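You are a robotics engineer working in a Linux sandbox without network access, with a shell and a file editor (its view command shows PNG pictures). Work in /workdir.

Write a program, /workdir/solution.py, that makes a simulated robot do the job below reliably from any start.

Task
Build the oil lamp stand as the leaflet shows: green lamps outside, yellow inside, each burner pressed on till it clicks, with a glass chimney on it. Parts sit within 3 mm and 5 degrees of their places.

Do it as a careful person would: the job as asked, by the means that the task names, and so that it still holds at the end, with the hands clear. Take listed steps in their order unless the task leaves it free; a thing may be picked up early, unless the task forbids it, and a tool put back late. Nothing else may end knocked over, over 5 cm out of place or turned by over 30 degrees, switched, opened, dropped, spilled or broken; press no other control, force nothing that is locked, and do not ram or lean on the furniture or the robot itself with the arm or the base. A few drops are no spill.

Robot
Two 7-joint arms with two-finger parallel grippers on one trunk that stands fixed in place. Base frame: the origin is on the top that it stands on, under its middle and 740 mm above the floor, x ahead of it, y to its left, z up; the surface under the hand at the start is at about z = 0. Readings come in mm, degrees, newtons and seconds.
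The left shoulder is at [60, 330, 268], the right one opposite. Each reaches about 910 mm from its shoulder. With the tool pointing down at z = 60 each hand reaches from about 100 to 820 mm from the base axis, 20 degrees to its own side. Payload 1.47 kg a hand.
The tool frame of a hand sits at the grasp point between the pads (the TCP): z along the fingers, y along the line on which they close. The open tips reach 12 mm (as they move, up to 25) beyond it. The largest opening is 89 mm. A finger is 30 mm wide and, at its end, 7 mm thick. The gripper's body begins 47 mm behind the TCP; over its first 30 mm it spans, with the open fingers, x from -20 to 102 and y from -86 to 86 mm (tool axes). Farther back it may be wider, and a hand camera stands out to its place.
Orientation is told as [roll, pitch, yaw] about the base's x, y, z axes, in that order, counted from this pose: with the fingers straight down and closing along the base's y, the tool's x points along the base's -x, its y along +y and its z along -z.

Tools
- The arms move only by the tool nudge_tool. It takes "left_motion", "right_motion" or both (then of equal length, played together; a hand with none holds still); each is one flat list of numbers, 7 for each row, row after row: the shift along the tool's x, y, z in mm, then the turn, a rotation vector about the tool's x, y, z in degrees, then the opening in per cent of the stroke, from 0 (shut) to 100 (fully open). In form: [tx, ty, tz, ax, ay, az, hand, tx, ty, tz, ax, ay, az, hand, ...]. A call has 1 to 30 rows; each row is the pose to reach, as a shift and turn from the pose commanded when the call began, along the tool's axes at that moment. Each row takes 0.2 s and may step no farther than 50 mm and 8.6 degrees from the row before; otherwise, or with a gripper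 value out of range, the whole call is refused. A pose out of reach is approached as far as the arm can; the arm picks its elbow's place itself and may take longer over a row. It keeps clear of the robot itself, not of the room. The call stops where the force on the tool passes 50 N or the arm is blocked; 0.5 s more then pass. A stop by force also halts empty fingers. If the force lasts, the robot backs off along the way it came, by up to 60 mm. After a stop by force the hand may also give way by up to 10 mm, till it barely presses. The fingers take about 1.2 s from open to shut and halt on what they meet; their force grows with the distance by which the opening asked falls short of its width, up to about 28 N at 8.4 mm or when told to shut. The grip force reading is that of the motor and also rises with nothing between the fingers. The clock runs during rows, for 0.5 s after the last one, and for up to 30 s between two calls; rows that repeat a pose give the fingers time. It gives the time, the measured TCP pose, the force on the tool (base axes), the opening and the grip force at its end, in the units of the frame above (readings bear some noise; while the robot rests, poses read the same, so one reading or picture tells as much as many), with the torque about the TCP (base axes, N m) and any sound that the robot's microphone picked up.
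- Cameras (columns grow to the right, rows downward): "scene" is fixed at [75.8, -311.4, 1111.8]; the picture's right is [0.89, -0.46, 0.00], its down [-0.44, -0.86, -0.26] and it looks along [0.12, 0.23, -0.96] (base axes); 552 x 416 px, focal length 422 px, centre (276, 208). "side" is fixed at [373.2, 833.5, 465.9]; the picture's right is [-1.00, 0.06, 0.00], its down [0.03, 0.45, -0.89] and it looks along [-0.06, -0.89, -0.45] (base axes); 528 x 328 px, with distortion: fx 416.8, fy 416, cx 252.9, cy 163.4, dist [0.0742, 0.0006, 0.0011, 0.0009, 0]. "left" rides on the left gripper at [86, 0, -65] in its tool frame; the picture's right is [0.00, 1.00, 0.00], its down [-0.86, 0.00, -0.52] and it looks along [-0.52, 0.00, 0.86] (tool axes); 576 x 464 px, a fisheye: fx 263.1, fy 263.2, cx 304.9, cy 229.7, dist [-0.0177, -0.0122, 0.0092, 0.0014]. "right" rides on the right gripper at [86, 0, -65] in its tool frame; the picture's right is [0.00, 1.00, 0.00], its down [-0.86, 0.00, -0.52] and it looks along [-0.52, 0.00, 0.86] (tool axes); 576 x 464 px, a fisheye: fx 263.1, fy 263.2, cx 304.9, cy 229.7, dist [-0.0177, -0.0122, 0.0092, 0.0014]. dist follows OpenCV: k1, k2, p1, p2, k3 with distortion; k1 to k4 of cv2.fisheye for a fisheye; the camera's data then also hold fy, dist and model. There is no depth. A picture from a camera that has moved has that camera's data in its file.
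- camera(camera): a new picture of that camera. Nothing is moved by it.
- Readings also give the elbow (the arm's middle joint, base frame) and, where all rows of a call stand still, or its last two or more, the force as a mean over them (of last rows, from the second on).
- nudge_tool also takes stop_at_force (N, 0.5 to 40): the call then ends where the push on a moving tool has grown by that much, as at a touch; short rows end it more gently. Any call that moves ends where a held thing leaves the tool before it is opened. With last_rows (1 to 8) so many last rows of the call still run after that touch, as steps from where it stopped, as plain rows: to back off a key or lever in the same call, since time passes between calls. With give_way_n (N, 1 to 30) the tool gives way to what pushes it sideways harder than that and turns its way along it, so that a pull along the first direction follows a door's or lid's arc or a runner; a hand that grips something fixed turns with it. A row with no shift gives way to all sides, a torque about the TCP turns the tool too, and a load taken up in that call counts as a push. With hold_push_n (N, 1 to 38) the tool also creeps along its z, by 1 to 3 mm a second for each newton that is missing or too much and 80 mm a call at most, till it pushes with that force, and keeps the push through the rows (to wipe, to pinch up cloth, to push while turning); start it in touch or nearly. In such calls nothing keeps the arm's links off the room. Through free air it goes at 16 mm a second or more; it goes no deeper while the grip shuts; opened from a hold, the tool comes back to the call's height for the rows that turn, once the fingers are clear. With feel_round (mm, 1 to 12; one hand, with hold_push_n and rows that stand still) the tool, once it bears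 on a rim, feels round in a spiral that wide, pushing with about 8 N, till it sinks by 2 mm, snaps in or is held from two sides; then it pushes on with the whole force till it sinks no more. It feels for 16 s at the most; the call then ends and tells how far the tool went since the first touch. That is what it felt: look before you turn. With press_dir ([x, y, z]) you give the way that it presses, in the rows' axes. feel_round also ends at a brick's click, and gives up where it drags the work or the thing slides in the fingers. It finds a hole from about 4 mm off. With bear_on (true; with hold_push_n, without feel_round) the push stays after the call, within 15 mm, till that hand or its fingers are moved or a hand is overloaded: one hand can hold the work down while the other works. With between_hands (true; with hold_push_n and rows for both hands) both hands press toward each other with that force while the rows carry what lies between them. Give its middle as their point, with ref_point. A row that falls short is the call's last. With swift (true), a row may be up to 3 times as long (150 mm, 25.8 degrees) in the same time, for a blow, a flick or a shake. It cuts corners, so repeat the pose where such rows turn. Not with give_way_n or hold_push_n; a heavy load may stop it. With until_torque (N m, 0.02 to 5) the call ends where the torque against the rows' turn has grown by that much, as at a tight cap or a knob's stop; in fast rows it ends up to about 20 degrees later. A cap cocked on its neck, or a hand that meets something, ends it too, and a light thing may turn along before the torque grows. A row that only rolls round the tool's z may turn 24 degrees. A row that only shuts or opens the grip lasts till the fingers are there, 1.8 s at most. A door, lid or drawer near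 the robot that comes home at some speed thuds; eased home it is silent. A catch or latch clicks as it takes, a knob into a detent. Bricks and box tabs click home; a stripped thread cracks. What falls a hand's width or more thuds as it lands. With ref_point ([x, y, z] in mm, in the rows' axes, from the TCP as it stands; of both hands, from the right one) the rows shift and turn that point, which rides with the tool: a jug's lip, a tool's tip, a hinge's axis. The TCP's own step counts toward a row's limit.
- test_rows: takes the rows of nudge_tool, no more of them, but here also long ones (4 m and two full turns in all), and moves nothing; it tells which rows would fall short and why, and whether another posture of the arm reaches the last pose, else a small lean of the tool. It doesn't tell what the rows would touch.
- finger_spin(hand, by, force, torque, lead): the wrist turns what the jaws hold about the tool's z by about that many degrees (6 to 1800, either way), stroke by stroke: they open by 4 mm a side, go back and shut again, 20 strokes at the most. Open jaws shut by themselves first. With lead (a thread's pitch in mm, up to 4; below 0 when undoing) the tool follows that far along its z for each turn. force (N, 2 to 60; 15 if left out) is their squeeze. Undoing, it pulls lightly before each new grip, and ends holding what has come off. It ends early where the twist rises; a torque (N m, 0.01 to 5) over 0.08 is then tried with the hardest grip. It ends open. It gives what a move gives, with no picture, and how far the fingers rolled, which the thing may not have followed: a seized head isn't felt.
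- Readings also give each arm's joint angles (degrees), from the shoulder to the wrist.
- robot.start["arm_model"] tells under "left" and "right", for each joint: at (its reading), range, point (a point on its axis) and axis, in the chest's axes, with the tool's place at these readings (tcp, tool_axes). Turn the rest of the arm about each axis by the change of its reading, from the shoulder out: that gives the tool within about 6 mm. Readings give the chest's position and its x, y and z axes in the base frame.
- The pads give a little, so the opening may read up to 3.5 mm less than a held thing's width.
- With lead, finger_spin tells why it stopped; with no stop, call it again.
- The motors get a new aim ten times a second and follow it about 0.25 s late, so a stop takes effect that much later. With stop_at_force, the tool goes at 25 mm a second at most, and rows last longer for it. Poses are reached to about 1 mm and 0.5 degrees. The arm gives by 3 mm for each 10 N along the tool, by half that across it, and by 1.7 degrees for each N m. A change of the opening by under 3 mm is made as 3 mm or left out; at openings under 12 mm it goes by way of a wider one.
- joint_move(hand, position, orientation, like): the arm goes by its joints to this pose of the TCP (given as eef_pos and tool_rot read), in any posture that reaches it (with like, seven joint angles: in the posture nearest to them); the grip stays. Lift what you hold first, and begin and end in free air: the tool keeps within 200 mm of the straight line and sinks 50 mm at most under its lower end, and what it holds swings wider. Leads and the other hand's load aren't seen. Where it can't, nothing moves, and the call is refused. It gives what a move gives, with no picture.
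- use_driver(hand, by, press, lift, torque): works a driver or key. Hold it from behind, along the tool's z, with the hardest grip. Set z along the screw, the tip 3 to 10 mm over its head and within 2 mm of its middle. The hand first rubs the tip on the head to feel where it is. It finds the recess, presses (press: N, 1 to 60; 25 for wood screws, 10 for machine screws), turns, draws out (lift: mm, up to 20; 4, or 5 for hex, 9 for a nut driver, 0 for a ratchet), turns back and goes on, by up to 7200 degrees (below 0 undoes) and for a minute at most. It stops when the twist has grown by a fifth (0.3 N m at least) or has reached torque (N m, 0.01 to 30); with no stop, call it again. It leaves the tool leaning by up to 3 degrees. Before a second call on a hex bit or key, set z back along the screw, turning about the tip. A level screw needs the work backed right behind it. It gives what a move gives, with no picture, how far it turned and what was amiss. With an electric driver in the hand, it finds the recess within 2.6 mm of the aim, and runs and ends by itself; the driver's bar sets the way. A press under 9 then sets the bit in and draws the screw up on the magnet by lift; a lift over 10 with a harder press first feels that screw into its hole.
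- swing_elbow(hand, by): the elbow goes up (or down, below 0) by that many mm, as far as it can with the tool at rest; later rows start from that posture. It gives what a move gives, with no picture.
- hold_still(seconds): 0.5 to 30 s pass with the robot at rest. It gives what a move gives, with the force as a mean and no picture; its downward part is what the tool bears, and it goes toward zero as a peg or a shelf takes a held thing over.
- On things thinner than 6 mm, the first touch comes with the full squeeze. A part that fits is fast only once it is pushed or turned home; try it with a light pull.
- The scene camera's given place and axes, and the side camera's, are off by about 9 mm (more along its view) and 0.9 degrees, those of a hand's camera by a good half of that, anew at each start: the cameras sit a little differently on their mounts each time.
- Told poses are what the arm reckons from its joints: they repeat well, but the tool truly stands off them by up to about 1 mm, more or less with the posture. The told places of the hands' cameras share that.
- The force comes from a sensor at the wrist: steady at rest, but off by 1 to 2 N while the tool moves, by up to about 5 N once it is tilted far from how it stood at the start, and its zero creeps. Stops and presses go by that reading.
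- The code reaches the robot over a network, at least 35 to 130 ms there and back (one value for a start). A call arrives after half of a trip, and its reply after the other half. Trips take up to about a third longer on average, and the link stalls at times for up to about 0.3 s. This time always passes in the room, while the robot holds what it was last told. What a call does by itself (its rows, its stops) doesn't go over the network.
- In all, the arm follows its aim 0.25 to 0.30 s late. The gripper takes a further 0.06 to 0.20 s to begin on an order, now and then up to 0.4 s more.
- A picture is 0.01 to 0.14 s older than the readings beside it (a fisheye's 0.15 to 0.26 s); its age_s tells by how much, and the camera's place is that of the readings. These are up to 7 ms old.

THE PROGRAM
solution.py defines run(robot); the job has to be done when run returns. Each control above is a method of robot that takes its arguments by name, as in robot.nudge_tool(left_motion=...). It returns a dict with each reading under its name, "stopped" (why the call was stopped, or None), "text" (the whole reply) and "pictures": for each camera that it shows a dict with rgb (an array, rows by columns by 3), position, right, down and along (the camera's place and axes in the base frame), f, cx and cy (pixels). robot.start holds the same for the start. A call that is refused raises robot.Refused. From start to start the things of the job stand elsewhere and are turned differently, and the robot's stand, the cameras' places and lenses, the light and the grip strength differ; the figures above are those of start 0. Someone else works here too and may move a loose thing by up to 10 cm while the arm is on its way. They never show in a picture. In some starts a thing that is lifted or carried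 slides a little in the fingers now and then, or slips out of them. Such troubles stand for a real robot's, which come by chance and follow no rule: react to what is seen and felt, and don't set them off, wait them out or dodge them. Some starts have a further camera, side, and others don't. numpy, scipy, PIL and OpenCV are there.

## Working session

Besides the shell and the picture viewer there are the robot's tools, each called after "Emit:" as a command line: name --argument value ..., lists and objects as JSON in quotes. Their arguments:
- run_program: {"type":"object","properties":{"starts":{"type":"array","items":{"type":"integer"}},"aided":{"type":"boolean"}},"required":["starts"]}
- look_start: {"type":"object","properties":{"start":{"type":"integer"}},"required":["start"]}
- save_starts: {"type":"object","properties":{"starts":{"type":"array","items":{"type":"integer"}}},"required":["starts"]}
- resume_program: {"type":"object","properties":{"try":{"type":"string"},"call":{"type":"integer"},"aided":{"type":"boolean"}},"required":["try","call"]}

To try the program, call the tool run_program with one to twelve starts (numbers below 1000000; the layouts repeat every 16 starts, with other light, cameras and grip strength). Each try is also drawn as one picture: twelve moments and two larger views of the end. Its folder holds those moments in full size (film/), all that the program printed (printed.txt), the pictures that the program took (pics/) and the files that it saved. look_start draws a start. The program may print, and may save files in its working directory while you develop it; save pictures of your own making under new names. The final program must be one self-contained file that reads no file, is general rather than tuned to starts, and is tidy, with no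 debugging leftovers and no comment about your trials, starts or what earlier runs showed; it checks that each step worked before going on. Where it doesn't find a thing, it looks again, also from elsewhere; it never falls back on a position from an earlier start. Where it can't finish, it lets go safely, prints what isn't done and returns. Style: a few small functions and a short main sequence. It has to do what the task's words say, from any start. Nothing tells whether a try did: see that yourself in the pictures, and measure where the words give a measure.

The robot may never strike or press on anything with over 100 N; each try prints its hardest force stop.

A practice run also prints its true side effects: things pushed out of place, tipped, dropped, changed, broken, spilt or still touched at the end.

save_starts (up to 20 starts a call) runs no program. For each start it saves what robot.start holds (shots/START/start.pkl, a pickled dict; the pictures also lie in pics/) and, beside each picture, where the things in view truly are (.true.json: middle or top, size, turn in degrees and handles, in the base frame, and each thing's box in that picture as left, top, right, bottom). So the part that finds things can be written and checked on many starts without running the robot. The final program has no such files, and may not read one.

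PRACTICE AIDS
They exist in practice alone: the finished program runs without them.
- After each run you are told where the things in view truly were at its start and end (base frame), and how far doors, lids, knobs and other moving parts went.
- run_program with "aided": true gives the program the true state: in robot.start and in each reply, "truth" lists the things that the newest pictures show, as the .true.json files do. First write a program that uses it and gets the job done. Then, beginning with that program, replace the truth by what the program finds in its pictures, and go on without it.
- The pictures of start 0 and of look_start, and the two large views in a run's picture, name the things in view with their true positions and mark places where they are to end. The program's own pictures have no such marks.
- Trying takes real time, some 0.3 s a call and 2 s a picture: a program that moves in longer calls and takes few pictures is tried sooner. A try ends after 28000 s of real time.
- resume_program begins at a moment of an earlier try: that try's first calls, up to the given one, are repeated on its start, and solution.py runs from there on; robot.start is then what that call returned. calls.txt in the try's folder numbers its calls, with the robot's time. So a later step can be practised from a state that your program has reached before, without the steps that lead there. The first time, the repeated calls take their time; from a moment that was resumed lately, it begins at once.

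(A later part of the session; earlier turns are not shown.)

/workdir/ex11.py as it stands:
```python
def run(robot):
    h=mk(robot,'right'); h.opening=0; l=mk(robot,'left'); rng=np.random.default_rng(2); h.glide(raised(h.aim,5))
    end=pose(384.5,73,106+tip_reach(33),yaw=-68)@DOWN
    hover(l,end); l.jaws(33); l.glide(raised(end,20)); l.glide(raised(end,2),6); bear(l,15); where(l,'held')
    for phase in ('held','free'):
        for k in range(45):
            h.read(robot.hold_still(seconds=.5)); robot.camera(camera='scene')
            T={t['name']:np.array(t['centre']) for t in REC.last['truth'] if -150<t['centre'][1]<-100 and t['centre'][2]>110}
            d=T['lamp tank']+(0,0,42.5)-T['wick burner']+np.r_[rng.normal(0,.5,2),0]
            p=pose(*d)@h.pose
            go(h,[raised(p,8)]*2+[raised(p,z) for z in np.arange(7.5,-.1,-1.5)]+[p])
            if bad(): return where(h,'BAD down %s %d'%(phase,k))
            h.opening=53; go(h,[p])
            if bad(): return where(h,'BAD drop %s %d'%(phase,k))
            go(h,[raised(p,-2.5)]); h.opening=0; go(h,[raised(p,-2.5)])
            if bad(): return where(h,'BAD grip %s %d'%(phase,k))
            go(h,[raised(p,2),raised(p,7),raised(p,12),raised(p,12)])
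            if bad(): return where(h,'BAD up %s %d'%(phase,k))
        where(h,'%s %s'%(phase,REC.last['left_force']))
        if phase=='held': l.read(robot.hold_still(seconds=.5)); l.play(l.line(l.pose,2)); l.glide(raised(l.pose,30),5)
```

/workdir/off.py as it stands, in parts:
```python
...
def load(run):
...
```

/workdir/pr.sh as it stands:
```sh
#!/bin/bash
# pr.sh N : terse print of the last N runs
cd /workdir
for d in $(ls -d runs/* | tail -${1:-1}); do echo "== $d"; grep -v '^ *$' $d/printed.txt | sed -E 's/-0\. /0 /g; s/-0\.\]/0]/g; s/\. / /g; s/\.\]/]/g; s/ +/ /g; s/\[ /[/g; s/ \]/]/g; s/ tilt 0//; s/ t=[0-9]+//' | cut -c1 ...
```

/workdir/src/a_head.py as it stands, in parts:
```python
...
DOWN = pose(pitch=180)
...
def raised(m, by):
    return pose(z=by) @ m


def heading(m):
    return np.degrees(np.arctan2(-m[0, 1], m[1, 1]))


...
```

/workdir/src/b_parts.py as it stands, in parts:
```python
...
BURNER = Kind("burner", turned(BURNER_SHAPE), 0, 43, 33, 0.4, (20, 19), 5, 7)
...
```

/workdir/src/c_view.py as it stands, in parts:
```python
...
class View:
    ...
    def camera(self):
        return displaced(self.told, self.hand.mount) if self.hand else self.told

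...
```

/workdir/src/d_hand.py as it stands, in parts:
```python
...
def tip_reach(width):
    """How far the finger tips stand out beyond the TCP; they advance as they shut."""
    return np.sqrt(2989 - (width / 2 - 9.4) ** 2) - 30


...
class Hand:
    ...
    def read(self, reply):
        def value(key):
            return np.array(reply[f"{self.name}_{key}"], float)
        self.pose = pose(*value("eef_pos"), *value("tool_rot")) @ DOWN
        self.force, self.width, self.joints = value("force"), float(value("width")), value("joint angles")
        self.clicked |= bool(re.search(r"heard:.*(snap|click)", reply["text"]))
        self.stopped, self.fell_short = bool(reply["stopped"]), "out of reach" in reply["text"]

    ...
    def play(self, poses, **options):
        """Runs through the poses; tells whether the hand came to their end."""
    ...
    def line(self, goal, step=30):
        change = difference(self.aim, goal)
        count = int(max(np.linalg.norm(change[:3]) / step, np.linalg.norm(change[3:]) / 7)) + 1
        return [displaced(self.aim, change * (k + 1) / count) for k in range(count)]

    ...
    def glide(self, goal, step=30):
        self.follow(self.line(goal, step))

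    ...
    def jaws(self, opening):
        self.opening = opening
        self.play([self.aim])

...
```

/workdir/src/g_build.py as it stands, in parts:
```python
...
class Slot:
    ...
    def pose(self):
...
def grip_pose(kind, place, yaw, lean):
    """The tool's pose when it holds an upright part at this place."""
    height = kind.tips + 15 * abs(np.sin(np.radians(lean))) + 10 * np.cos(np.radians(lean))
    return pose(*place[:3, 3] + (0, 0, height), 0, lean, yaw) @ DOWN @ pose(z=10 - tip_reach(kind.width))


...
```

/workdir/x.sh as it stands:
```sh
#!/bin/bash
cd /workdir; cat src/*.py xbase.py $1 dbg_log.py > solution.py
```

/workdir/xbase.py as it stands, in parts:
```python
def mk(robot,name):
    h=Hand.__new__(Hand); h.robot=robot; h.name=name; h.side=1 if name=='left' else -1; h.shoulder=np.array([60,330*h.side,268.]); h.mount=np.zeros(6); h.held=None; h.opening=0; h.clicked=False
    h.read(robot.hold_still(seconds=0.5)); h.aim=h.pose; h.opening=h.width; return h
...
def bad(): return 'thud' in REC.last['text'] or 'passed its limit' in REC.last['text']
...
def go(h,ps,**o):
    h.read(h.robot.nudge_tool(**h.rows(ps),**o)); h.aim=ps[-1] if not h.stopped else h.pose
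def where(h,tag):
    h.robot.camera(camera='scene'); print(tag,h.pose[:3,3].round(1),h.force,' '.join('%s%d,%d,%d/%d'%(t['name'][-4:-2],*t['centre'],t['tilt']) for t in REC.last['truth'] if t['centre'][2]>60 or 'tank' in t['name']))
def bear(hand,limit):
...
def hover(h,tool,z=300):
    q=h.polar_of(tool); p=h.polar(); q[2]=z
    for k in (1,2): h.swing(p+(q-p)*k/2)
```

Emit:
resume_program --try "031_start32" --call 411 --aided true

```text
start 32: the program ran to its end; ended at 650 s after 49 calls; force stops 1, the hardest at 50 N; side effects: pelita tank0 on the floor; picture: runs/040_start32/film.png
truly, at the start (base frame, mm): stand foot middle [448.0, -87.0, 30.0], turned -68.0 degrees; bamboo post middle [349.0, 397.0, 44.0], turned 100.0 degrees; bamboo post middle [279.0, -325.0, 44.0], turned -121.0 degrees; bamboo rail middle [277.0, 26.0, 8.0], turned -91.0 degrees; lamp tank middle [151.0, -477.0, 29.0], turned 70.0 degrees; lamp chimney middle [255.0, -426.0, 28.0], turned -115.0 degrees; lamp tank middle [145.0, 249.0, 29.0], turned -102.0 degrees; lamp chimney middle [507.0, 205.0, 28.0], turned 27.0 degrees; lamp tank middle [431.0, -421.0, 29.0], turned 63.0 degrees; lamp chimney middle [119.0, 109.0, 28.0], turned -103.0 degrees; lamp tank middle [201.0, 378.0, 29.0], turned -53.0 degrees; lamp chimney middle [155.0, -369.0, 28.0], turned 138.0 degrees; wick burner middle [412.0, 226.0, 17.0], turned -140.0 degrees; wick burner middle [246.0, -217.0, 17.0], turned 60.0 degrees; wick burner middle [314.0, 280.0, 17.0], turned 124.0 degrees; wick burner middle [298.0, -549.0, 17.0], turned 24.0 degrees
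truly, at the end (base frame, mm): stand foot middle [448.0, -87.0, 30.0], turned -68.0 degrees; bamboo post middle [385.0, 73.0, 72.0], turned 55.0 degrees; bamboo post middle [513.0, -246.0, 72.0], turned -121.0 degrees; bamboo rail middle [449.0, -85.0, 98.0], turned -68.0 degrees; lamp tank middle [-107.0, -1108.0, -488.0], turned -123.0 degrees; lamp chimney middle [255.0, -426.0, 28.0], turned -115.0 degrees; lamp tank middle [163.0, -189.0, 39.0], turned 13.0 degrees; lamp chimney middle [507.0, 205.0, 28.0], turned 27.0 degrees; lamp tank middle [464.0, -121.0, 121.0], turned 101.0 degrees; lamp chimney middle [119.0, 109.0, 28.0], turned -103.0 degrees; lamp tank middle [587.0, -24.0, 33.0], turned -76.0 degrees; lamp chimney middle [155.0, -369.0, 28.0], turned 138.0 degrees; wick burner middle [129.0, -205.0, 32.0], turned 98.0 degrees; wick burner middle [464.0, -122.0, 161.0], turned 8.0 degrees; wick burner middle [607.0, -21.0, 66.0], turned 114.0 degrees; wick burner middle [298.0, -549.0, 17.0], turned 24.0 degrees
```

```bash
cd /workdir && ./pr.sh 1 330
```

```text
== runs/040_start32
held [383.7 72.9 130.8] [-1.2 -0.8 17.9] po384,73,72/0 po513,-246,72/0 ra449,-86,98/0 ta493,-194,121/0 ta435,-50,121/0 ta464,-123,121/0 ta405,22,121/0 rn435,-50,160/0 rn464,-124,179/0 rn405,22,160/0
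 [35] nudge_tool ['stopped in row 1 (left hand): the held thing left the tool; the commanded pose is now the measured one']
 [48] nudge_tool ['heard: thud, thud, thud, thud', 'stopped in row 1 (left hand): the force on the tool passed its limit at 50 N (the readings are from after the stop); the commanded pose is now the measured one']
BAD drop held 4 [463.5 -123.8 177.1] [0.7 0.8 -0.3] po385,73,72/0 po513,-246,72/0 ra449,-85,98/0 ta-62,-1038,-292/56 ta176,-177,34/72 ta464,-121,121/0 ta587,-23,33/31 rn464,-122,161/0 rn607,-20,66/31
```

```bash
cd /workdir && python3 - <<'E'
import pickle,glob,numpy as np
L=pickle.load(open(glob.glob('runs/040*/log.pkl')[0],'rb'))
for i in range(14,len(L)):
    k,kw,r=L[i]
    if k!='camera': print(i,k[:5],r['left_eef_pos'][2],r['left_force'],r['left_width'],'|',r['right_eef_pos'],r['right_force'],r['right_width'])
    else: print('   ',' '.join('%s%d,%d,%d/%d'%(t['name'][-4:-2],*t['centre'],t['tilt']) for t in r['truth'] if -150<t['centre'][1]<-80 and t['centre'][2]>60))
E
```

```text
14 nudge 130.6 [-1.4, 1.0, 13.3] 33.6 | [464.8, -123.7, 191.3] [0.8, 0.7, -0.6] 42.4
15 nudge 130.8 [-1.2, -0.8, 17.9] 34.0 | [464.8, -123.7, 191.3] [0.5, 0.5, -0.6] 42.4
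    ra449,-86,98/0 ta464,-123,121/0 rn464,-124,179/0
17 hold_ 130.8 [-1.1, -0.8, 17.7] 34.0 | [464.8, -123.7, 191.3] [0.6, 0.7, -0.5] 42.4
    ra449,-86,98/0 ta464,-123,121/0 rn464,-124,179/0
19 nudge 130.8 [-1.3, -0.7, 17.5] 34.0 | [464.7, -122.6, 175.9] [1.1, 0.8, -0.6] 42.4
20 nudge 130.8 [-1.0, -0.7, 17.5] 34.0 | [464.7, -122.6, 176.0] [0.9, 1.1, -0.3] 53.2
21 nudge 130.8 [-1.2, -0.5, 17.7] 34.0 | [464.8, -122.4, 173.2] [0.7, 0.8, -0.3] 53.2
22 nudge 130.8 [-1.1, -0.6, 17.6] 34.0 | [464.7, -122.4, 173.3] [0.6, 0.7, -0.2] 42.4
23 nudge 130.8 [-0.9, -0.5, 17.7] 34.0 | [464.5, -122.8, 188.0] [0.7, 1.0, -0.7] 42.4
24 hold_ 130.8 [-1.2, -0.6, 17.7] 34.0 | [464.4, -122.8, 187.8] [0.9, 1.0, -0.9] 42.4
    ra449,-86,98/0 ta464,-123,121/0 rn464,-123,175/0
26 nudge 130.8 [-1.1, -0.7, 17.7] 34.0 | [464.2, -123.9, 176.9] [1.0, 1.3, 0.3] 42.4
27 nudge 130.8 [-1.0, -0.6, 17.5] 34.0 | [464.4, -124.2, 175.7] [0.7, 0.8, -0.1] 53.2
28 nudge 130.8 [-1.1, -0.7, 17.6] 34.0 | [464.3, -124.1, 173.9] [1.0, 0.6, -0.5] 53.2
29 nudge 130.8 [-1.1, -0.7, 17.8] 34.0 | [464.3, -124.2, 174.1] [0.9, 0.5, -0.5] 42.4
30 nudge 130.8 [-1.1, -0.7, 17.7] 34.0 | [464.1, -124.2, 188.0] [0.9, 1.4, -0.8] 42.4
31 hold_ 130.8 [-1.0, -0.6, 17.8] 34.0 | [464.3, -124.1, 188.3] [1.1, 0.9, -0.6] 42.4
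    ra449,-86,98/0 ta464,-121,121/0 rn464,-122,175/0
33 nudge 128.7 [-2.2, -1.7, 15.2] 41.2 | [465.0, -122.4, 177.3] [0.9, -0.1, 0.5] 42.4
34 nudge 130.1 [-2.4, -3.3, 15.8] 34.8 | [465.2, -122.3, 176.5] [1.0, 0.9, -0.7] 53.2
35 nudge 131.1 [-2.5, 0.4, 6.0] 28.0 | [465.2, -122.5, 174.2] [0.8, 0.9, -0.7] 53.2
36 nudge 130.9 [-1.3, 0.2, 4.8] 33.2 | [465.2, -122.5, 174.2] [0.9, 0.8, 0.0] 43.2
37 nudge 130.9 [-1.1, 0.2, 4.8] 33.2 | [465.1, -122.2, 188.8] [0.4, 1.1, -0.8] 43.2
38 hold_ 130.9 [-1.2, 0.1, 4.8] 33.2 | [465.0, -122.2, 188.6] [0.5, 1.1, -0.8] 43.2
    ra449,-86,98/0 ta464,-123,121/0 rn465,-122,175/0
40 nudge 130.9 [-1.1, 0.0, 4.9] 33.2 | [463.5, -122.5, 177.6] [0.8, 0.5, -0.4] 43.2
41 nudge 130.9 [-1.2, 0.0, 4.9] 33.2 | [463.4, -122.3, 176.6] [1.2, 0.9, 0.1] 53.2
42 nudge 130.9 [-1.0, 0.1, 4.7] 33.2 | [463.6, -122.7, 174.5] [1.2, 0.8, -0.2] 53.2
43 nudge 130.9 [-1.0, 0.0, 4.8] 33.2 | [463.6, -122.7, 174.7] [1.3, 0.9, -0.2] 43.2
44 nudge 130.9 [-0.9, -0.2, 4.7] 33.2 | [463.6, -122.4, 188.9] [0.9, 1.0, -0.8] 43.2
45 hold_ 130.9 [-1.0, -0.1, 4.7] 33.2 | [463.5, -122.4, 188.7] [0.8, 1.0, -0.6] 43.2
    ra449,-86,98/0 ta463,-123,121/0 rn463,-122,175/0
47 nudge 130.9 [-1.0, 0.1, 4.6] 33.2 | [463.6, -123.8, 177.1] [1.3, 1.0, -0.2] 43.2
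48 nudge 130.7 [-0.9, 0.1, 1.0] 33.2 | [463.5, -123.8, 177.1] [0.7, 0.8, -0.3] 53.2
    ra449,-85,98/0 ta464,-121,121/0 rn464,-122,161/0
```

```bash
cd /workdir && python3 - <<'E'
s=open('ex11.py').read()
s=s.replace('''    end=pose(384.5,73,106+tip_reach(33),yaw=-68)@DOWN
    hover(l,end); l.jaws(33); l.glide(raised(end,20)); l.glide(raised(end,2),6); bear(l,15); where(l,'held')''','''    end=pose(386.5,69,86+tip_reach(56),yaw=-68)@DOWN
    hover(l,end); l.jaws(68); l.glide(raised(end,40)); l.glide(end,8); l.jaws(0); print(l.width,l.force); bear(l,18); where(l,'held')''')
s=s.replace("l.play(l.line(l.pose,2)); l.glide(raised(l.pose,30),5)","l.play(l.line(l.pose,2)); l.jaws(68); l.glide(raised(l.pose,50),10)")
s=s.replace("            T={t","            if k%5==0: print(REC.last['left_force'][2],REC.last['left_eef_pos'][2],end='; ')\n            T={t")
open('ex11.py','w').write(s)
E
./x.sh ex11.py
```

```text
(no output)
```

Emit:
resume_program --try "031_start32" --call 411 --aided true

```text
start 32: the program ran to its end; ended at 615 s after 21 calls; force stops 0; side effects: pelita rail is still touched; picture: runs/041_start32/film.png
truly, at the start (base frame, mm): stand foot middle [448.0, -87.0, 30.0], turned -68.0 degrees; bamboo post middle [349.0, 397.0, 44.0], turned 100.0 degrees; bamboo post middle [279.0, -325.0, 44.0], turned -121.0 degrees; bamboo rail middle [277.0, 26.0, 8.0], turned -91.0 degrees; lamp tank middle [151.0, -477.0, 29.0], turned 70.0 degrees; lamp chimney middle [255.0, -426.0, 28.0], turned -115.0 degrees; lamp tank middle [145.0, 249.0, 29.0], turned -102.0 degrees; lamp chimney middle [507.0, 205.0, 28.0], turned 27.0 degrees; lamp tank middle [431.0, -421.0, 29.0], turned 63.0 degrees; lamp chimney middle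 [119.0, 109.0, 28.0], turned -103.0 degrees; lamp tank middle [201.0, 378.0, 29.0], turned -53.0 degrees; lamp chimney middle [155.0, -369.0, 28.0], turned 138.0 degrees; wick burner middle [412.0, 226.0, 17.0], turned -140.0 degrees; wick burner middle [246.0, -217.0, 17.0], turned 60.0 degrees; wick burner middle [314.0, 280.0, 17.0], turned 124.0 degrees; wick burner middle [298.0, -549.0, 17.0], turned 24.0 degrees
truly, at the end (base frame, mm): stand foot middle [446.0, -86.0, 30.0], turned -68.0 degrees; bamboo post middle [382.0, 76.0, 72.0], turned 57.0 degrees; bamboo post middle [510.0, -243.0, 73.0], turned -112.0 degrees; bamboo rail middle [446.0, -81.0, 100.0], turned -68.0 degrees; lamp tank middle [594.0, -245.0, 24.0], turned 41.0 degrees; lamp chimney middle [255.0, -426.0, 28.0], turned -115.0 degrees; lamp tank middle [170.0, -226.0, 29.0], turned -118.0 degrees; lamp chimney middle [507.0, 205.0, 28.0], turned 27.0 degrees; lamp tank middle [461.0, -116.0, 123.0], turned 108.0 degrees; lamp chimney middle [119.0, 109.0, 28.0], turned -103.0 degrees; lamp tank middle [505.0, 102.0, 31.0], turned 47.0 degrees; lamp chimney middle [155.0, -369.0, 28.0], turned 138.0 degrees; wick burner middle [170.0, -226.0, 68.0], turned -154.0 degrees; wick burner middle [463.0, -116.0, 163.0], turned 35.0 degrees; wick burner middle [477.0, 129.0, 25.0], turned -135.0 degrees; wick burner middle [298.0, -549.0, 17.0], turned 24.0 degrees
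```

```bash
cd /workdir && ./pr.sh 1 400
```

```text
== runs/041_start32
56.0 [-0.6 -0.2 0.5]
held [386.4 69.3 107] [-2.4 1.1 20] po384,73,72/0 po513,-246,72/0 ra449,-86,98/0 ta493,-194,121/0 ta435,-50,121/0 ta464,-123,121/0 ta405,22,121/0 rn435,-50,160/0 rn464,-124,179/0 rn405,22,160/0
20.0 107.0; [20] nudge_tool ['heard: thud, thud, thud, thud']
BAD drop held 0 [464.7 -123.1 175.5] [0.6 0.6 -0.3] po382,76,72/3 po510,-243,73/4 ra446,-81,100/2 ta594,-245,24/90 ta169,-227,30/3 ta461,-116,123/2 ta519,109,39/55 rn168,-228,68/3 rn463,-116,163/2 rn489,120,61/55
```

```bash
cd /workdir && ls runs/032_start32 runs/032_start32/film; python3 -c "
from PIL import Image; import glob
print(Image.open('runs/032_start32/film.png').size,[Image.open(f).size for f in glob.glob('runs/032_start32/film/*')][:2])"
```

```text
runs/032_start32:
calls.txt
film
film.png
log.pkl
pics
printed.txt
solution.py

runs/032_start32/film:
00_0s.png
01_23s.png
02_52s.png
03_77s.png
04_115s.png
05_146s.png
06_199s.png
07_254s.png
08_315s.png
09_390s.png
10_508s.png
11_589s.png
(1280, 1000) [(640, 400), (640, 400)]
```

View /workdir/runs/032_start32/film.png

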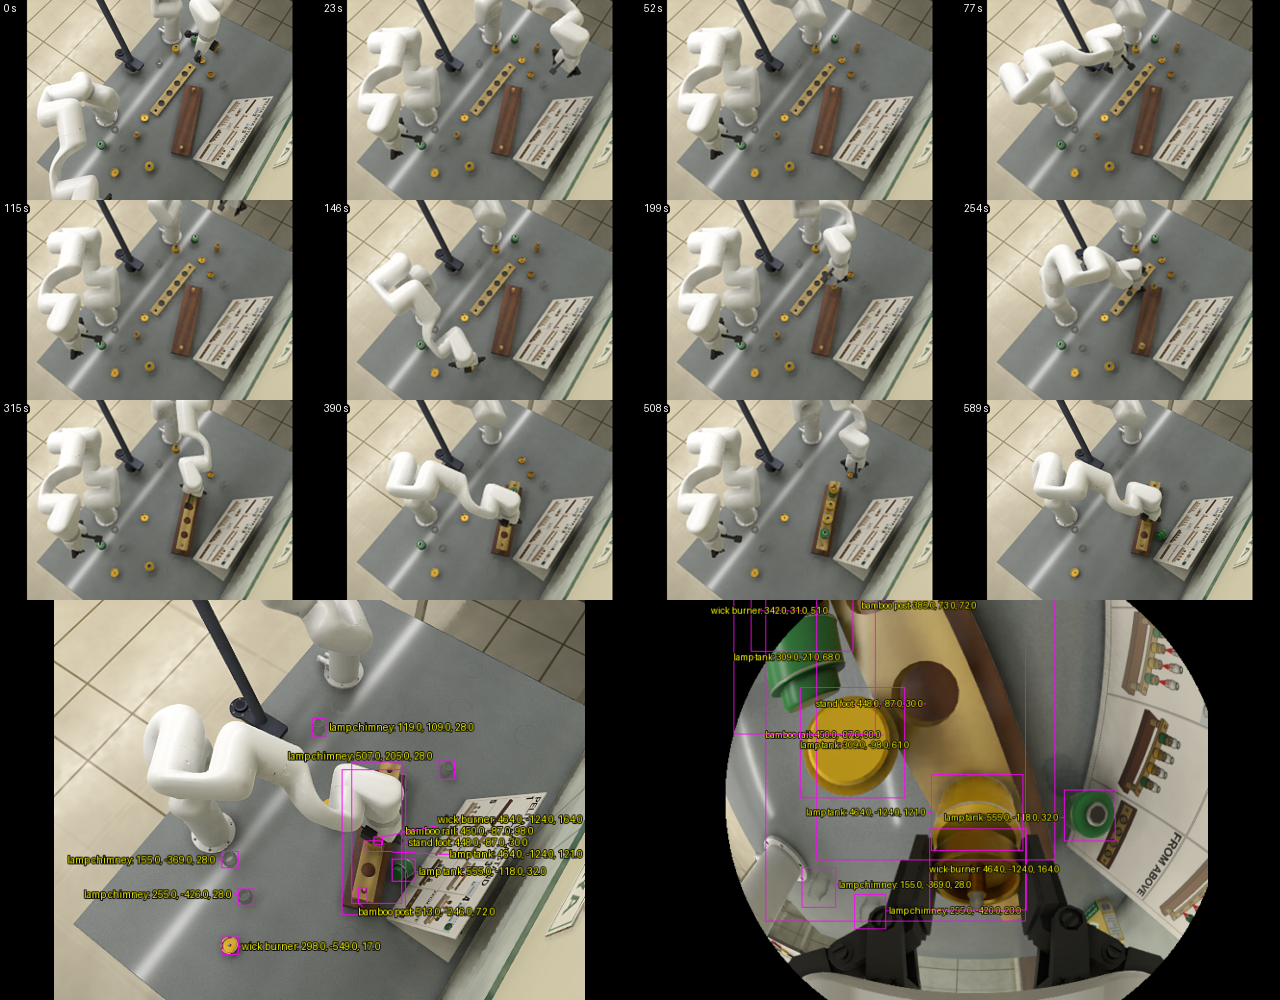

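```bash
cd /workdir && cat > ex12.py <<'E'
def run(robot):
    h=mk(robot,'right'); rng=np.random.default_rng(2)
    def find(name,at):
        return min((t for t in REC.last['truth'] if name in t['name']),key=lambda t:np.hypot(*(np.array(t['centre'][:2])-at)))
    robot.camera(camera='scene'); B=(246,-217); K=(431,-421)
    h.glide(pose(400,-330,263)@DOWN); hover(h,pose(*B,0,yaw=-60)@DOWN,200); h.jaws(63)
    for k in range(2):
        robot.camera(camera='right'); b=find('burner',B)['centre']
        g=grip_pose(BURNER,pose(*b[:2]),-60,0); h.glide(raised(g,50*(1-k)),10)
    h.jaws(0); print(h.width); h.glide(raised(g,130)); hover(h,pose(*K,0,yaw=-60)@DOWN,160)
    for k in range(60):
        h.read(robot.hold_still(seconds=.5)); robot.camera(camera='right')
        t=find('tank',K); K=t['centre'][:2]; b=find('burner',K)
        print('%d,%d/%d/%d'%(*K,t['tilt'],t['yaw']),b['yaw'],end='; ')
        if t['tilt']>5 or abs(h.width-43)>3: return where(h,'BAD')
        d=np.array(t['centre'])+(0,0,42.5)-b['centre']+np.r_[rng.normal(0,.5,2),0]
        p=pose(*d)@h.pose
        h.glide(raised(p,12)); go(h,[raised(p,8)]*2+[raised(p,z) for z in np.arange(7.5,-.1,-1.5)]+[p])
        h.opening=53; go(h,[p])
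        go(h,[raised(p,-2.5)]); h.opening=0; go(h,[raised(p,-2.5)])
        go(h,[raised(p,2),raised(p,7),raised(p,12),raised(p,12)])
E
./x.sh ex12.py
```

```text
(no output)
```

Emit:
run_program --starts '[32]' --aided true

```text
start 32: the program ran to its end; ended at 395 s after 313 calls; force stops 0; side effects: pelita burner1 is still touched; picture: runs/042_start32/film.png
truly, at the start (base frame, mm): stand foot middle [448.0, -87.0, 30.0], turned -68.0 degrees; bamboo post middle [349.0, 397.0, 44.0], turned 100.0 degrees; bamboo post middle [279.0, -325.0, 44.0], turned -121.0 degrees; bamboo rail middle [277.0, 26.0, 8.0], turned -91.0 degrees; lamp tank middle [151.0, -477.0, 29.0], turned 70.0 degrees; lamp chimney middle [255.0, -426.0, 28.0], turned -115.0 degrees; lamp tank middle [145.0, 249.0, 29.0], turned -102.0 degrees; lamp chimney middle [507.0, 205.0, 28.0], turned 27.0 degrees; lamp tank middle [431.0, -421.0, 29.0], turned 63.0 degrees; lamp chimney middle [119.0, 109.0, 28.0], turned -103.0 degrees; lamp tank middle [201.0, 378.0, 29.0], turned -53.0 degrees; lamp chimney middle [155.0, -369.0, 28.0], turned 138.0 degrees; wick burner middle [412.0, 226.0, 17.0], turned -140.0 degrees; wick burner middle [246.0, -217.0, 17.0], turned 60.0 degrees; wick burner middle [314.0, 280.0, 17.0], turned 124.0 degrees; wick burner middle [298.0, -549.0, 17.0], turned 24.0 degrees
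truly, at the end (base frame, mm): stand foot middle [448.0, -87.0, 30.0], turned -68.0 degrees; bamboo post middle [349.0, 397.0, 44.0], turned 100.0 degrees; bamboo post middle [279.0, -325.0, 44.0], turned -121.0 degrees; bamboo rail middle [277.0, 26.0, 8.0], turned -91.0 degrees; lamp tank middle [151.0, -477.0, 29.0], turned 70.0 degrees; lamp chimney middle [255.0, -426.0, 28.0], turned -115.0 degrees; lamp tank middle [145.0, 249.0, 29.0], turned -102.0 degrees; lamp chimney middle [507.0, 205.0, 28.0], turned 27.0 degrees; lamp tank middle [440.0, -417.0, 29.0], turned 65.0 degrees; lamp chimney middle [119.0, 109.0, 28.0], turned -103.0 degrees; lamp tank middle [201.0, 378.0, 29.0], turned -53.0 degrees; lamp chimney middle [155.0, -369.0, 28.0], turned 138.0 degrees; wick burner middle [412.0, 226.0, 17.0], turned -140.0 degrees; wick burner middle [439.0, -417.0, 70.0], turned 48.0 degrees; wick burner middle [314.0, 280.0, 17.0], turned 124.0 degrees; wick burner middle [298.0, -549.0, 17.0], turned 24.0 degrees
```

```bash
cd /workdir && ./pr.sh 1 2000
```

```text
== runs/042_start32
43.2
431,-421/0/63 60.0; 432,-421/0/63 53.0; 432,-422/0/63 52.0; 433,-421/0/63 50.0; 433,-421/0/63 48.0; 433,-421/0/63 47.0; 434,-421/0/63 47.0; 434,-421/0/63 45.0; 434,-421/0/63 45.0; 435,-421/0/63 45.0; 435,-421/0/63 45.0; 436,-421/0/63 43.0; 437,-421/0/62 45.0; 436,-421/0/62 44.0; 438,-422/0/62 46.0; 437,-422/0/62 45.0; 437,-422/0/62 45.0; 437,-422/0/62 45.0; 437,-422/0/62 45.0; 437,-420/0/62 45.0; 437,-420/0/63 45.0; 438,-419/0/63 45.0; 438,-420/0/62 46.0; 438,-419/0/62 45.0; 438,-419/0/62 45.0; 438,-418/0/62 46.0; 438,-418/0/62 44.0; 437,-417/0/62 45.0; 438,-417/0/62 45.0; 439,-417/0/63 47.0; 438,-417/0/63 50.0; 438,-417/0/63 49.0; 438,-417/0/63 48.0; 438,-417/0/65 49.0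; 437,-418/0/65 47.0; 437,-418/0/65 47.0; 438,-418/0/65 48.0; 440,-417/0/65 48.0; BAD [435.2 -420 104.1] [-1.5 -0.6 4.1] ta151,-477,29/0 ta145,249,29/0 ta440,-417,29/0 ta201,378,29/0 rn439,-417,70/6
```

```bash
cd /workdir && cat > ex11.py <<'E'
def run(robot):
    h=mk(robot,'right'); rng=np.random.default_rng(2); C=(443.2,-84.3)
    for yaw,s in ((6,1),(6,-1),(-84,1),(-84,-1),(-39,1),(-39,-1)):
        h.jaws(54); low=pose(*C,112+tip_reach(54),yaw=yaw)@DOWN
        h.glide(raised(low,60)); 
        if yaw==6: low=raised(low,12)
        h.glide(low,8); go(h,[low@pose(y=s*a) for a in (1,2,3,4,4.8,4.8,4.8,3,0,0)])
        if bad(): return where(h,'BAD push %s %s'%(yaw,s))
        h.glide(raised(low,60)); h.jaws(0); robot.camera(camera='scene')
        T=[t['centre'] for t in REC.last['truth'] if ('tank' in t['name'] and t['centre'][1]<-60) or 'rail' in t['name']]
        top=pose(*T[1][:2],150+tip_reach(0),yaw=yaw)@DOWN
        h.glide(raised(top,4),15); depth=3
        for k in range(4):
            go(h,[raised(top,4),raised(top,4),raised(top,-depth),raised(top,-depth)]*6+[raised(top,4)])
            if bad(): return where(h,'BAD %s %s %d %s'%(yaw,s,k,T))
        print(yaw,s,T,end='; '); h.glide(raised(top,20))
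E
./x.sh ex11.py
```

```text
(no output)
```

Emit:
resume_program --try "018_start18" --call 295 --aided true

```text
start 18: the program ran to its end; ended at 664 s after 79 calls; force stops 0; side effects: none; picture: runs/043_start18/film.png
truly, at the start (base frame, mm): stand foot middle [431.0, 32.0, 30.0], turned -84.0 degrees; bamboo post middle [547.0, 433.0, 44.0], turned -10.0 degrees; bamboo post middle [279.0, -121.0, 44.0], turned -63.0 degrees; bamboo rail middle [294.0, 127.0, 8.0], turned -91.0 degrees; lamp tank middle [514.0, -316.0, 29.0], turned -111.0 degrees; lamp chimney middle [494.0, -221.0, 28.0], turned -84.0 degrees; lamp tank middle [470.0, 293.0, 29.0], turned 141.0 degrees; lamp chimney middle [211.0, 380.0, 28.0], turned 91.0 degrees; lamp tank middle [176.0, -24.0, 29.0], turned -24.0 degrees; lamp chimney middle [122.0, 170.0, 28.0], turned -67.0 degrees; lamp tank middle [389.0, 600.0, 29.0], turned 157.0 degrees; lamp chimney middle [86.0, -224.0, 28.0], turned 108.0 degrees; wick burner middle [474.0, 489.0, 17.0], turned -154.0 degrees; wick burner middle [175.0, -404.0, 17.0], turned -90.0 degrees; wick burner middle [345.0, 441.0, 17.0], turned -158.0 degrees; wick burner middle [99.0, -121.0, 17.0], turned 43.0 degrees
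truly, at the end (base frame, mm): stand foot middle [431.0, 32.0, 30.0], turned -84.0 degrees; bamboo post middle [413.0, 204.0, 72.0], turned -39.0 degrees; bamboo post middle [450.0, -138.0, 72.0], turned -78.0 degrees; bamboo rail middle [432.0, 33.0, 98.0], turned -84.0 degrees; lamp tank middle [443.0, -83.0, 121.0], turned -95.0 degrees; lamp chimney middle [494.0, -221.0, 28.0], turned -84.0 degrees; lamp tank middle [429.0, 72.0, 121.0], turned 7.0 degrees; lamp chimney middle [211.0, 380.0, 28.0], turned 91.0 degrees; lamp tank middle [436.0, -5.0, 121.0], turned -39.0 degrees; lamp chimney middle [122.0, 170.0, 28.0], turned -67.0 degrees; lamp tank middle [420.0, 149.0, 121.0], turned 98.0 degrees; lamp chimney middle [86.0, -224.0, 28.0], turned 108.0 degrees; wick burner middle [474.0, 489.0, 17.0], turned -154.0 degrees; wick burner middle [175.0, -404.0, 17.0], turned -90.0 degrees; wick burner middle [345.0, 441.0, 17.0], turned -158.0 degrees; wick burner middle [99.0, -121.0, 17.0], turned 43.0 degrees
```

```bash
cd /workdir && ./pr.sh 1 700
```

```text
== runs/043_start18
6 1 [[431.0, 32.0, 98.0], [443.0, -83.0, 121.0]]; 6 -1 [[431.0, 32.0, 98.0], [442.0, -85.0, 121.0]]; -84 1 [[431.0, 32.0, 98.0], [444.0, -84.0, 121.0]]; -84 -1 [[432.0, 33.0, 98.0], [443.0, -84.0, 121.0]]; -39 1 [[432.0, 33.0, 98.0], [443.0, -82.0, 121.0]]; -39 -1 [[432.0, 33.0, 98.0], [443.0, -84.0, 121.0]]; 
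```

```bash
cd /workdir && cat > ex11.py <<'E'
def run(robot):
    h=mk(robot,'left'); h.opening=0; l=mk(robot,'right'); rng=np.random.default_rng(2); h.glide(raised(h.aim,5)); where(h,heading(h.aim))
    end=pose(435,-6,94+tip_reach(56),yaw=96)@DOWN
    hover(l,end); l.jaws(68); l.glide(raised(end,80)); l.glide(end,8); l.jaws(0); print(l.width,l.force); bear(l,25); where(l,'held')
    for phase in ('held','free'):
        for k in range(30):
            h.read(robot.hold_still(seconds=.5)); robot.camera(camera='scene')
            if k%5==0: print(REC.last['right_force'][2],end='; ')
            T={t['name']:np.array(t['centre']) for t in REC.last['truth'] if 130<t['centre'][1]<170 and t['centre'][2]>110}
            d=T['lamp tank']+(0,0,42.5)-T['wick burner']+np.r_[rng.normal(0,.3,2),0]
            p=pose(*d)@h.pose
            go(h,[raised(p,8)]*2+[raised(p,z) for z in np.arange(7.5,-.1,-1.5)]+[p])
            if bad(): return where(h,'BAD down %s %d'%(phase,k))
            h.opening=53; go(h,[p])
            if bad(): return where(h,'BAD drop %s %d'%(phase,k))
            go(h,[raised(p,-2.5)]); h.opening=0; go(h,[raised(p,-2.5)])
            if bad(): return where(h,'BAD grip %s %d'%(phase,k))
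            go(h,[raised(p,2),raised(p,7),raised(p,12),raised(p,12)])
            if bad(): return where(h,'BAD up %s %d'%(phase,k))
        where(h,'%s %s'%(phase,REC.last['right_force']))
        if phase=='held': l.read(robot.hold_still(seconds=.5)); l.play(l.line(l.pose,2)); l.jaws(68); l.glide(raised(l.pose,70),10)
E
./x.sh ex11.py
```

```text
(no output)
```

Emit:
resume_program --try "027_start18" --call 326 --aided true

```text
start 18: the program ran to its end; ended at 501 s after 9 calls; force stops 1, the hardest at 59 N; side effects: pelita burner0 is still touched; picture: runs/044_start18/film.png
truly, at the start (base frame, mm): stand foot middle [431.0, 32.0, 30.0], turned -84.0 degrees; bamboo post middle [547.0, 433.0, 44.0], turned -10.0 degrees; bamboo post middle [279.0, -121.0, 44.0], turned -63.0 degrees; bamboo rail middle [294.0, 127.0, 8.0], turned -91.0 degrees; lamp tank middle [514.0, -316.0, 29.0], turned -111.0 degrees; lamp chimney middle [494.0, -221.0, 28.0], turned -84.0 degrees; lamp tank middle [470.0, 293.0, 29.0], turned 141.0 degrees; lamp chimney middle [211.0, 380.0, 28.0], turned 91.0 degrees; lamp tank middle [176.0, -24.0, 29.0], turned -24.0 degrees; lamp chimney middle [122.0, 170.0, 28.0], turned -67.0 degrees; lamp tank middle [389.0, 600.0, 29.0], turned 157.0 degrees; lamp chimney middle [86.0, -224.0, 28.0], turned 108.0 degrees; wick burner middle [474.0, 489.0, 17.0], turned -154.0 degrees; wick burner middle [175.0, -404.0, 17.0], turned -90.0 degrees; wick burner middle [345.0, 441.0, 17.0], turned -158.0 degrees; wick burner middle [99.0, -121.0, 17.0], turned 43.0 degrees
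truly, at the end (base frame, mm): stand foot middle [431.0, 32.0, 30.0], turned -84.0 degrees; bamboo post middle [413.0, 204.0, 72.0], turned -40.0 degrees; bamboo post middle [449.0, -139.0, 72.0], turned -78.0 degrees; bamboo rail middle [431.0, 32.0, 98.0], turned -84.0 degrees; lamp tank middle [443.0, -84.0, 121.0], turned -97.0 degrees; lamp chimney middle [494.0, -221.0, 28.0], turned -84.0 degrees; lamp tank middle [428.0, 72.0, 121.0], turned -8.0 degrees; lamp chimney middle [211.0, 380.0, 28.0], turned 91.0 degrees; lamp tank middle [436.0, -6.0, 121.0], turned -44.0 degrees; lamp chimney middle [122.0, 170.0, 28.0], turned -67.0 degrees; lamp tank middle [419.0, 148.0, 121.0], turned 98.0 degrees; lamp chimney middle [86.0, -224.0, 28.0], turned 108.0 degrees; wick burner middle [417.0, 158.0, 163.0], turned 169.0 degrees; wick burner middle [175.0, -404.0, 17.0], turned -90.0 degrees; wick burner middle [345.0, 441.0, 17.0], turned -158.0 degrees; wick burner middle [99.0, -121.0, 17.0], turned 43.0 degrees
```

```bash
cd /workdir && ./pr.sh 1 400
```

```text
== runs/044_start18
90.00157080350387 [418.6 149 186.7] [0 0.3 -0.7] po412,204,72/0 po449,-139,72/0 ra431,32,98/0 ta443,-84,121/0 ta428,72,121/0 ta435,-6,121/0 ta418,148,121/0 rn418,148,175/0
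 [9] nudge_tool ['stopped in row 12 (right hand): the force on the tool passed its limit at 59 N (the readings are from after the stop) (hand on the other arm); the commanded pos']
Traceback (most recent call last):
 File "solution.py", line 1115, in run
 try: _run(r)
 ~~~~^^^
 File "solution.py", line 1065, in run
 hover(l,end); l.jaws(68); l.glide(raised(end,80)); l.glide(end,8); l.jaws(0); print(l.width,l.force); bear(l,25); where(l,'held')
 ~~~~~~~^^^^^^^
 File "solution.py", line 415, in glide
 self.follow(self.line(goal, step))
 ~~~~~~~~~~~^^^^^^^^^^^^^^^^^^^^^^^
 File "solution.py", line 411, in follow
 raise (Trouble if self.stopped else NoWay)(f"the {self.name} hand was held up on its way")
<run_path>.Trouble: the right hand was held up on its way
```

```bash
cd /workdir && sed -i 's/end=pose(435,-6,94+tip_reach(56),yaw=96)@DOWN/end=pose(434.5,-1,99,0,25,-84)@DOWN@pose(z=-tip_reach(56))/' ex11.py && ./x.sh ex11.py
```

```text
(no output)
```

Emit:
resume_program --try "027_start18" --call 326 --aided true

```text
start 18: the program ran to its end; ended at 556 s after 60 calls; force stops 3, the hardest at 52 N; side effects: pelita rail is still touched; pelita tank2 is still touched; picture: runs/045_start18/film.png
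truly, at the start (base frame, mm): stand foot middle [431.0, 32.0, 30.0], turned -84.0 degrees; bamboo post middle [547.0, 433.0, 44.0], turned -10.0 degrees; bamboo post middle [279.0, -121.0, 44.0], turned -63.0 degrees; bamboo rail middle [294.0, 127.0, 8.0], turned -91.0 degrees; lamp tank middle [514.0, -316.0, 29.0], turned -111.0 degrees; lamp chimney middle [494.0, -221.0, 28.0], turned -84.0 degrees; lamp tank middle [470.0, 293.0, 29.0], turned 141.0 degrees; lamp chimney middle [211.0, 380.0, 28.0], turned 91.0 degrees; lamp tank middle [176.0, -24.0, 29.0], turned -24.0 degrees; lamp chimney middle [122.0, 170.0, 28.0], turned -67.0 degrees; lamp tank middle [389.0, 600.0, 29.0], turned 157.0 degrees; lamp chimney middle [86.0, -224.0, 28.0], turned 108.0 degrees; wick burner middle [474.0, 489.0, 17.0], turned -154.0 degrees; wick burner middle [175.0, -404.0, 17.0], turned -90.0 degrees; wick burner middle [345.0, 441.0, 17.0], turned -158.0 degrees; wick burner middle [99.0, -121.0, 17.0], turned 43.0 degrees
truly, at the end (base frame, mm): stand foot middle [440.0, 38.0, 30.0], turned -83.0 degrees; bamboo post middle [419.0, 209.0, 72.0], turned -40.0 degrees; bamboo post middle [461.0, -133.0, 72.0], turned -76.0 degrees; bamboo rail middle [440.0, 39.0, 98.0], turned -83.0 degrees; lamp tank middle [189.0, 133.0, 29.0], turned -36.0 degrees; lamp chimney middle [494.0, -221.0, 28.0], turned -84.0 degrees; lamp tank middle [574.0, 25.0, 24.0], turned 94.0 degrees; lamp chimney middle [211.0, 380.0, 28.0], turned 91.0 degrees; lamp tank middle [445.0, 0.0, 122.0], turned -46.0 degrees; lamp chimney middle [122.0, 170.0, 28.0], turned -67.0 degrees; lamp tank middle [421.0, 154.0, 126.0], turned 88.0 degrees; lamp chimney middle [86.0, -224.0, 28.0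], turned 108.0 degrees; wick burner middle [578.0, 183.0, 17.0], turned 120.0 degrees; wick burner middle [175.0, -404.0, 17.0], turned -90.0 degrees; wick burner middle [345.0, 441.0, 17.0], turned -158.0 degrees; wick burner middle [99.0, -121.0, 17.0], turned 43.0 degrees
```

```bash
cd /workdir && ./pr.sh 1 400
```

```text
== runs/045_start18
90.00157080350387 [418.8 148.9 186.7] [-0.1 0.1 -0.7] po412,204,72/0 po449,-139,72/0 ra431,32,98/0 ta443,-84,121/0 ta428,72,121/0 ta435,-6,121/0 ta418,148,121/0 rn418,148,175/0
47.9 [-9.1 -6.6 36.5]
 [17] nudge_tool ['stopped in row 2 (right hand): the force on the tool passed its limit at 52 N (the readings are from after the stop); the commanded pose is now the measured one']
 [31] nudge_tool ['stopped in row 2 (right hand): the force on the tool passed its limit at 52 N (the readings are from after the stop); the commanded pose is now the measured one']
 [45] nudge_tool ['stopped in row 2 (right hand): the force on the tool passed its limit at 52 N (the readings are from after the stop); the commanded pose is now the measured one']
held [443.2 -4 133.6] [-3.9 -3.7 16.8] po416,208,72/0 po459,-134,72/0 ra438,38,98/1 ta451,-77,121/1 ta432,78,121/1 ta443,1,121/1 ta423,155,121/1 rn418,150,177/27
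16.7; [56] nudge_tool ['heard: thud']
 [57] nudge_tool ['stopped in row 1 (left hand): the held thing left the tool; the commanded pose is now the measured one']
Traceback (most recent call last):
 File "solution.py", line 1115, in run
 try: _run(r)
 ~~~~^^^
 File "solution.py", line 1071, in run
 d=T['lamp tank']+(0,0,42.5)-T['wick burner']+np.r_[rng.normal(0,.3,2),0]
 ~^^^^^^^^^^^^^^^
KeyError: 'wick burner'
```

```bash
cd /workdir && sed -i 's/pose(434.5,-1,99,0,25,-84)/pose(436.2,-17.7,100,0,25,-84)/; s/l.glide(end,8); l.jaws(0); print(l.width,l.force);/assert l.play(l.line(end,5),stop_at_force=5); l.jaws(0); print(l.width,l.force); assert l.width>54;/' ex11.py && ./x.sh ex11.py
```

```text
(no output)
```

Emit:
resume_program --try "027_start18" --call 326 --aided true

```text
start 18: the program ran to its end; ended at 540 s after 43 calls; force stops 1, the hardest at 50 N; side effects: pelita rail is still touched; pelita tank0 is still touched; pelita tank2 is still touched; picture: runs/046_start18/film.png
truly, at the start (base frame, mm): stand foot middle [431.0, 32.0, 30.0], turned -84.0 degrees; bamboo post middle [547.0, 433.0, 44.0], turned -10.0 degrees; bamboo post middle [279.0, -121.0, 44.0], turned -63.0 degrees; bamboo rail middle [294.0, 127.0, 8.0], turned -91.0 degrees; lamp tank middle [514.0, -316.0, 29.0], turned -111.0 degrees; lamp chimney middle [494.0, -221.0, 28.0], turned -84.0 degrees; lamp tank middle [470.0, 293.0, 29.0], turned 141.0 degrees; lamp chimney middle [211.0, 380.0, 28.0], turned 91.0 degrees; lamp tank middle [176.0, -24.0, 29.0], turned -24.0 degrees; lamp chimney middle [122.0, 170.0, 28.0], turned -67.0 degrees; lamp tank middle [389.0, 600.0, 29.0], turned 157.0 degrees; lamp chimney middle [86.0, -224.0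, 28.0], turned 108.0 degrees; wick burner middle [474.0, 489.0, 17.0], turned -154.0 degrees; wick burner middle [175.0, -404.0, 17.0], turned -90.0 degrees; wick burner middle [345.0, 441.0, 17.0], turned -158.0 degrees; wick burner middle [99.0, -121.0, 17.0], turned 43.0 degrees
truly, at the end (base frame, mm): stand foot middle [431.0, 31.0, 30.0], turned -84.0 degrees; bamboo post middle [413.0, 202.0, 72.0], turned -38.0 degrees; bamboo post middle [448.0, -140.0, 72.0], turned -82.0 degrees; bamboo rail middle [431.0, 31.0, 98.0], turned -84.0 degrees; lamp tank middle [443.0, -86.0, 121.0], turned -91.0 degrees; lamp chimney middle [494.0, -221.0, 28.0], turned -84.0 degrees; lamp tank middle [427.0, 69.0, 121.0], turned -8.0 degrees; lamp chimney middle [211.0, 380.0, 28.0], turned 91.0 degrees; lamp tank middle [361.0, -99.0, 34.0], turned 5.0 degrees; lamp chimney middle [122.0, 170.0, 28.0], turned -67.0 degrees; lamp tank middle [442.0, 119.0, 130.0], turned -75.0 degrees; lamp chimney middle [86.0, -224.0, 28.0], turned 108.0 degrees; wick burner middle [404.0, 299.0, 32.0], turned 129.0 degrees; wick burner middle [175.0, -404.0, 17.0], turned -90.0 degrees; wick burner middle [345.0, 441.0, 17.0], turned -158.0 degrees; wick burner middle [99.0, -121.0, 17.0], turned 43.0 degrees
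```

```bash
cd /workdir && ./pr.sh 1 400
```

```text
== runs/046_start18
90.00157080350387 [418.8 148.9 186.7] [-0.1 0.1 -0.7] po412,204,72/0 po449,-139,72/0 ra431,32,98/0 ta443,-84,121/0 ta428,72,121/0 ta435,-6,121/0 ta418,148,121/0 rn418,148,175/0
56.0 [-0.5 -0.2 -0.1]
held [436.9 -27.4 107.5] [-2.7 -1.7 27.4] po412,204,72/0 po449,-139,72/0 ra431,32,98/0 ta443,-84,121/0 ta427,72,121/0 ta435,-6,121/0 ta418,148,121/0 rn418,148,175/0
27.3; [42] nudge_tool ['heard: thud', 'stopped in row 1 (right hand): the force on the tool passed its limit at 50 N (the readings are from after the stop); the commanded pose is now the measured one']
BAD drop held 2 [419.8 148.6 177.3] [0.1 0 -0.7] po413,202,72/0 po448,-140,72/0 ra431,31,98/0 ta443,-87,121/1 ta427,69,121/0 ta367,-81,29/82 ta440,123,130/90
```

```bash
cd /workdir && python3 - <<'E'
import pickle,glob,numpy as np
for d in sorted(glob.glob('runs/01[0-9]*'))+sorted(glob.glob('runs/02[0278]*'))+sorted(glob.glob('runs/031*')):
    try: L=pickle.load(open(d+'/log.pkl','rb'))
    except Exception as e: continue
    out=[]
    for i,(k,kw,r) in enumerate(L):
        t=[l for l in r['text'].split('\n') if l.startswith('heard')]
        if i and t and ('snap' in t[0] or not any('thud' in o for o in out)):
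            hn='left' if 'left_motion' in kw else 'right'
            out.append('%d:%s w%.0f f%.0f%s'%(i,t[0][7:17],r.get(hn+'_width',0),r.get(hn+'_force',[0]*3)[2],''.join(' '+a[:6] for a in kw if 'motion' not in a and a!='press_dir')))
    if out: print(d[5:],' | '.join(out))
E
grep -n -A22 'def lower\|def press\|def click' old/src_v1/g_build.py | head -70
```

```text
010_start8 3:thud w42 f2 stop_a
011_start8 3:thud, thud w42 f4
012_start8 27:thud, thud w43 f0 stop_a
013_start8 107:snap, thud w30 f2 hold_p
014_start8 13:thud w10 f3
015_start8 3:thud w42 f-0
016_start8 10:snap w34 f23 hold_p give_w
018_start18 325:snap, thud w32 f-0 hold_p give_w
027_start18 333:thud, thud w42 f-1
027_start19 314:snap w29 f21 | 445:snap w34 f16 | 484:snap w30 f25
028_start19 317:snap w34 f19 | 447:snap w32 f20 | 471:thud, thud w43 f-0 stop_a | 483:snap w28 f17
028_start21 354:snap w36 f23
031_start32 345:snap w34 f10 | 384:snap w36 f21 | 412:thud w42 f-0 stop_a | 424:snap w29 f16
031_start33 317:thud, thud w53 f0
031_start37 332:snap w34 f17 | 368:snap w34 f17 | 397:thud, thud w53 f0 | 411:snap w30 f27
031_start39 331:snap w31 f18 | 369:snap w34 f16 | 410:snap, thud w30 f16
031_start40 332:snap w31 f22 | 368:thud, thud w31 f-1
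031_start41 329:snap w34 f16 | 366:snap w30 f17 | 406:snap w34 f15 | 444:snap w33 f18
142:def lower(hand, kind, tool):
143-    """Lowers the part till it bears; gives how far it has stayed above its seat."""
144-    def gap():
145-        return hand.pose[2, 3] - tool[2, 3]
146-
147-    hand.glide(raised(tool, kind.depth + 6), 15)
148-    hand.play(hand.line(raised(tool, -4), 3), stop_at_force=3)
149-    print('    touch', difference(tool, hand.pose).round(1), hand.force, CALL())  #dbg
150-    if gap() > 1.5:
151-        push(hand, 7, 6 + int(gap() / 2))
152-        print('    push', difference(tool, hand.pose).round(1), hand.force, CALL())  #dbg
153-    if gap() > 3:
154-        push(hand, 8, 5, feel_round=4)
155-        print('    felt', difference(tool, hand.pose).round(1), hand.force, CALL())  #dbg
156-    return gap()
157-
158-
159-def let_go(hand, rise):
160-    hand.jaws(hand.held.kind.width + 10)
161-    hand.held = None
162-    hand.glide(raised(hand.aim, rise), 20)
163-
164-
165:def click(hand, burner):
166-    """Presses on the burner's rim with both finger tips, harder and harder, till it clicks."""
167-    rim = pose(*burner.pose[:3, 3] + (0, 0, BURNER.rim[1]), yaw=heading(hand.aim)) @ DOWN @ pose(z=-tip_reach(33))
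168-    hand.glide(raised(rim, 20))
169-    hand.jaws(33)
170-    hand.glide(raised(rim, 3), 10)
171-    for force in (10, 20, 29, 38, 38):
172-        push(hand, force, 7)
173-        print('    press', force, difference(rim, hand.pose).round(1), hand.force, CALL())  #dbg
174-        clicked = "snap" in hand.text or "click" in hand.text
175-        if clicked:
176-            break
177-    hand.opening = BURNER.width + 10
178-    hand.play(hand.line(raised(hand.aim, 60), 10))
179-    return clicked
180-
181-
182-def put(hand, room, slot, yaw, lean):
183-    thing, kind = hand.held, hand.held.kind
184-    arrive(hand, room, way_to_put(hand, kind, grip_pose(kind, slot.pose(), yaw, lean)))
185-    tool = aim_at(hand, room, slot, yaw)
186-    hand.glide(raised(tool, hand.aim[2, 3] - tool[2, 3]))
187-    if lower(hand, kind, tool) > 3:
```

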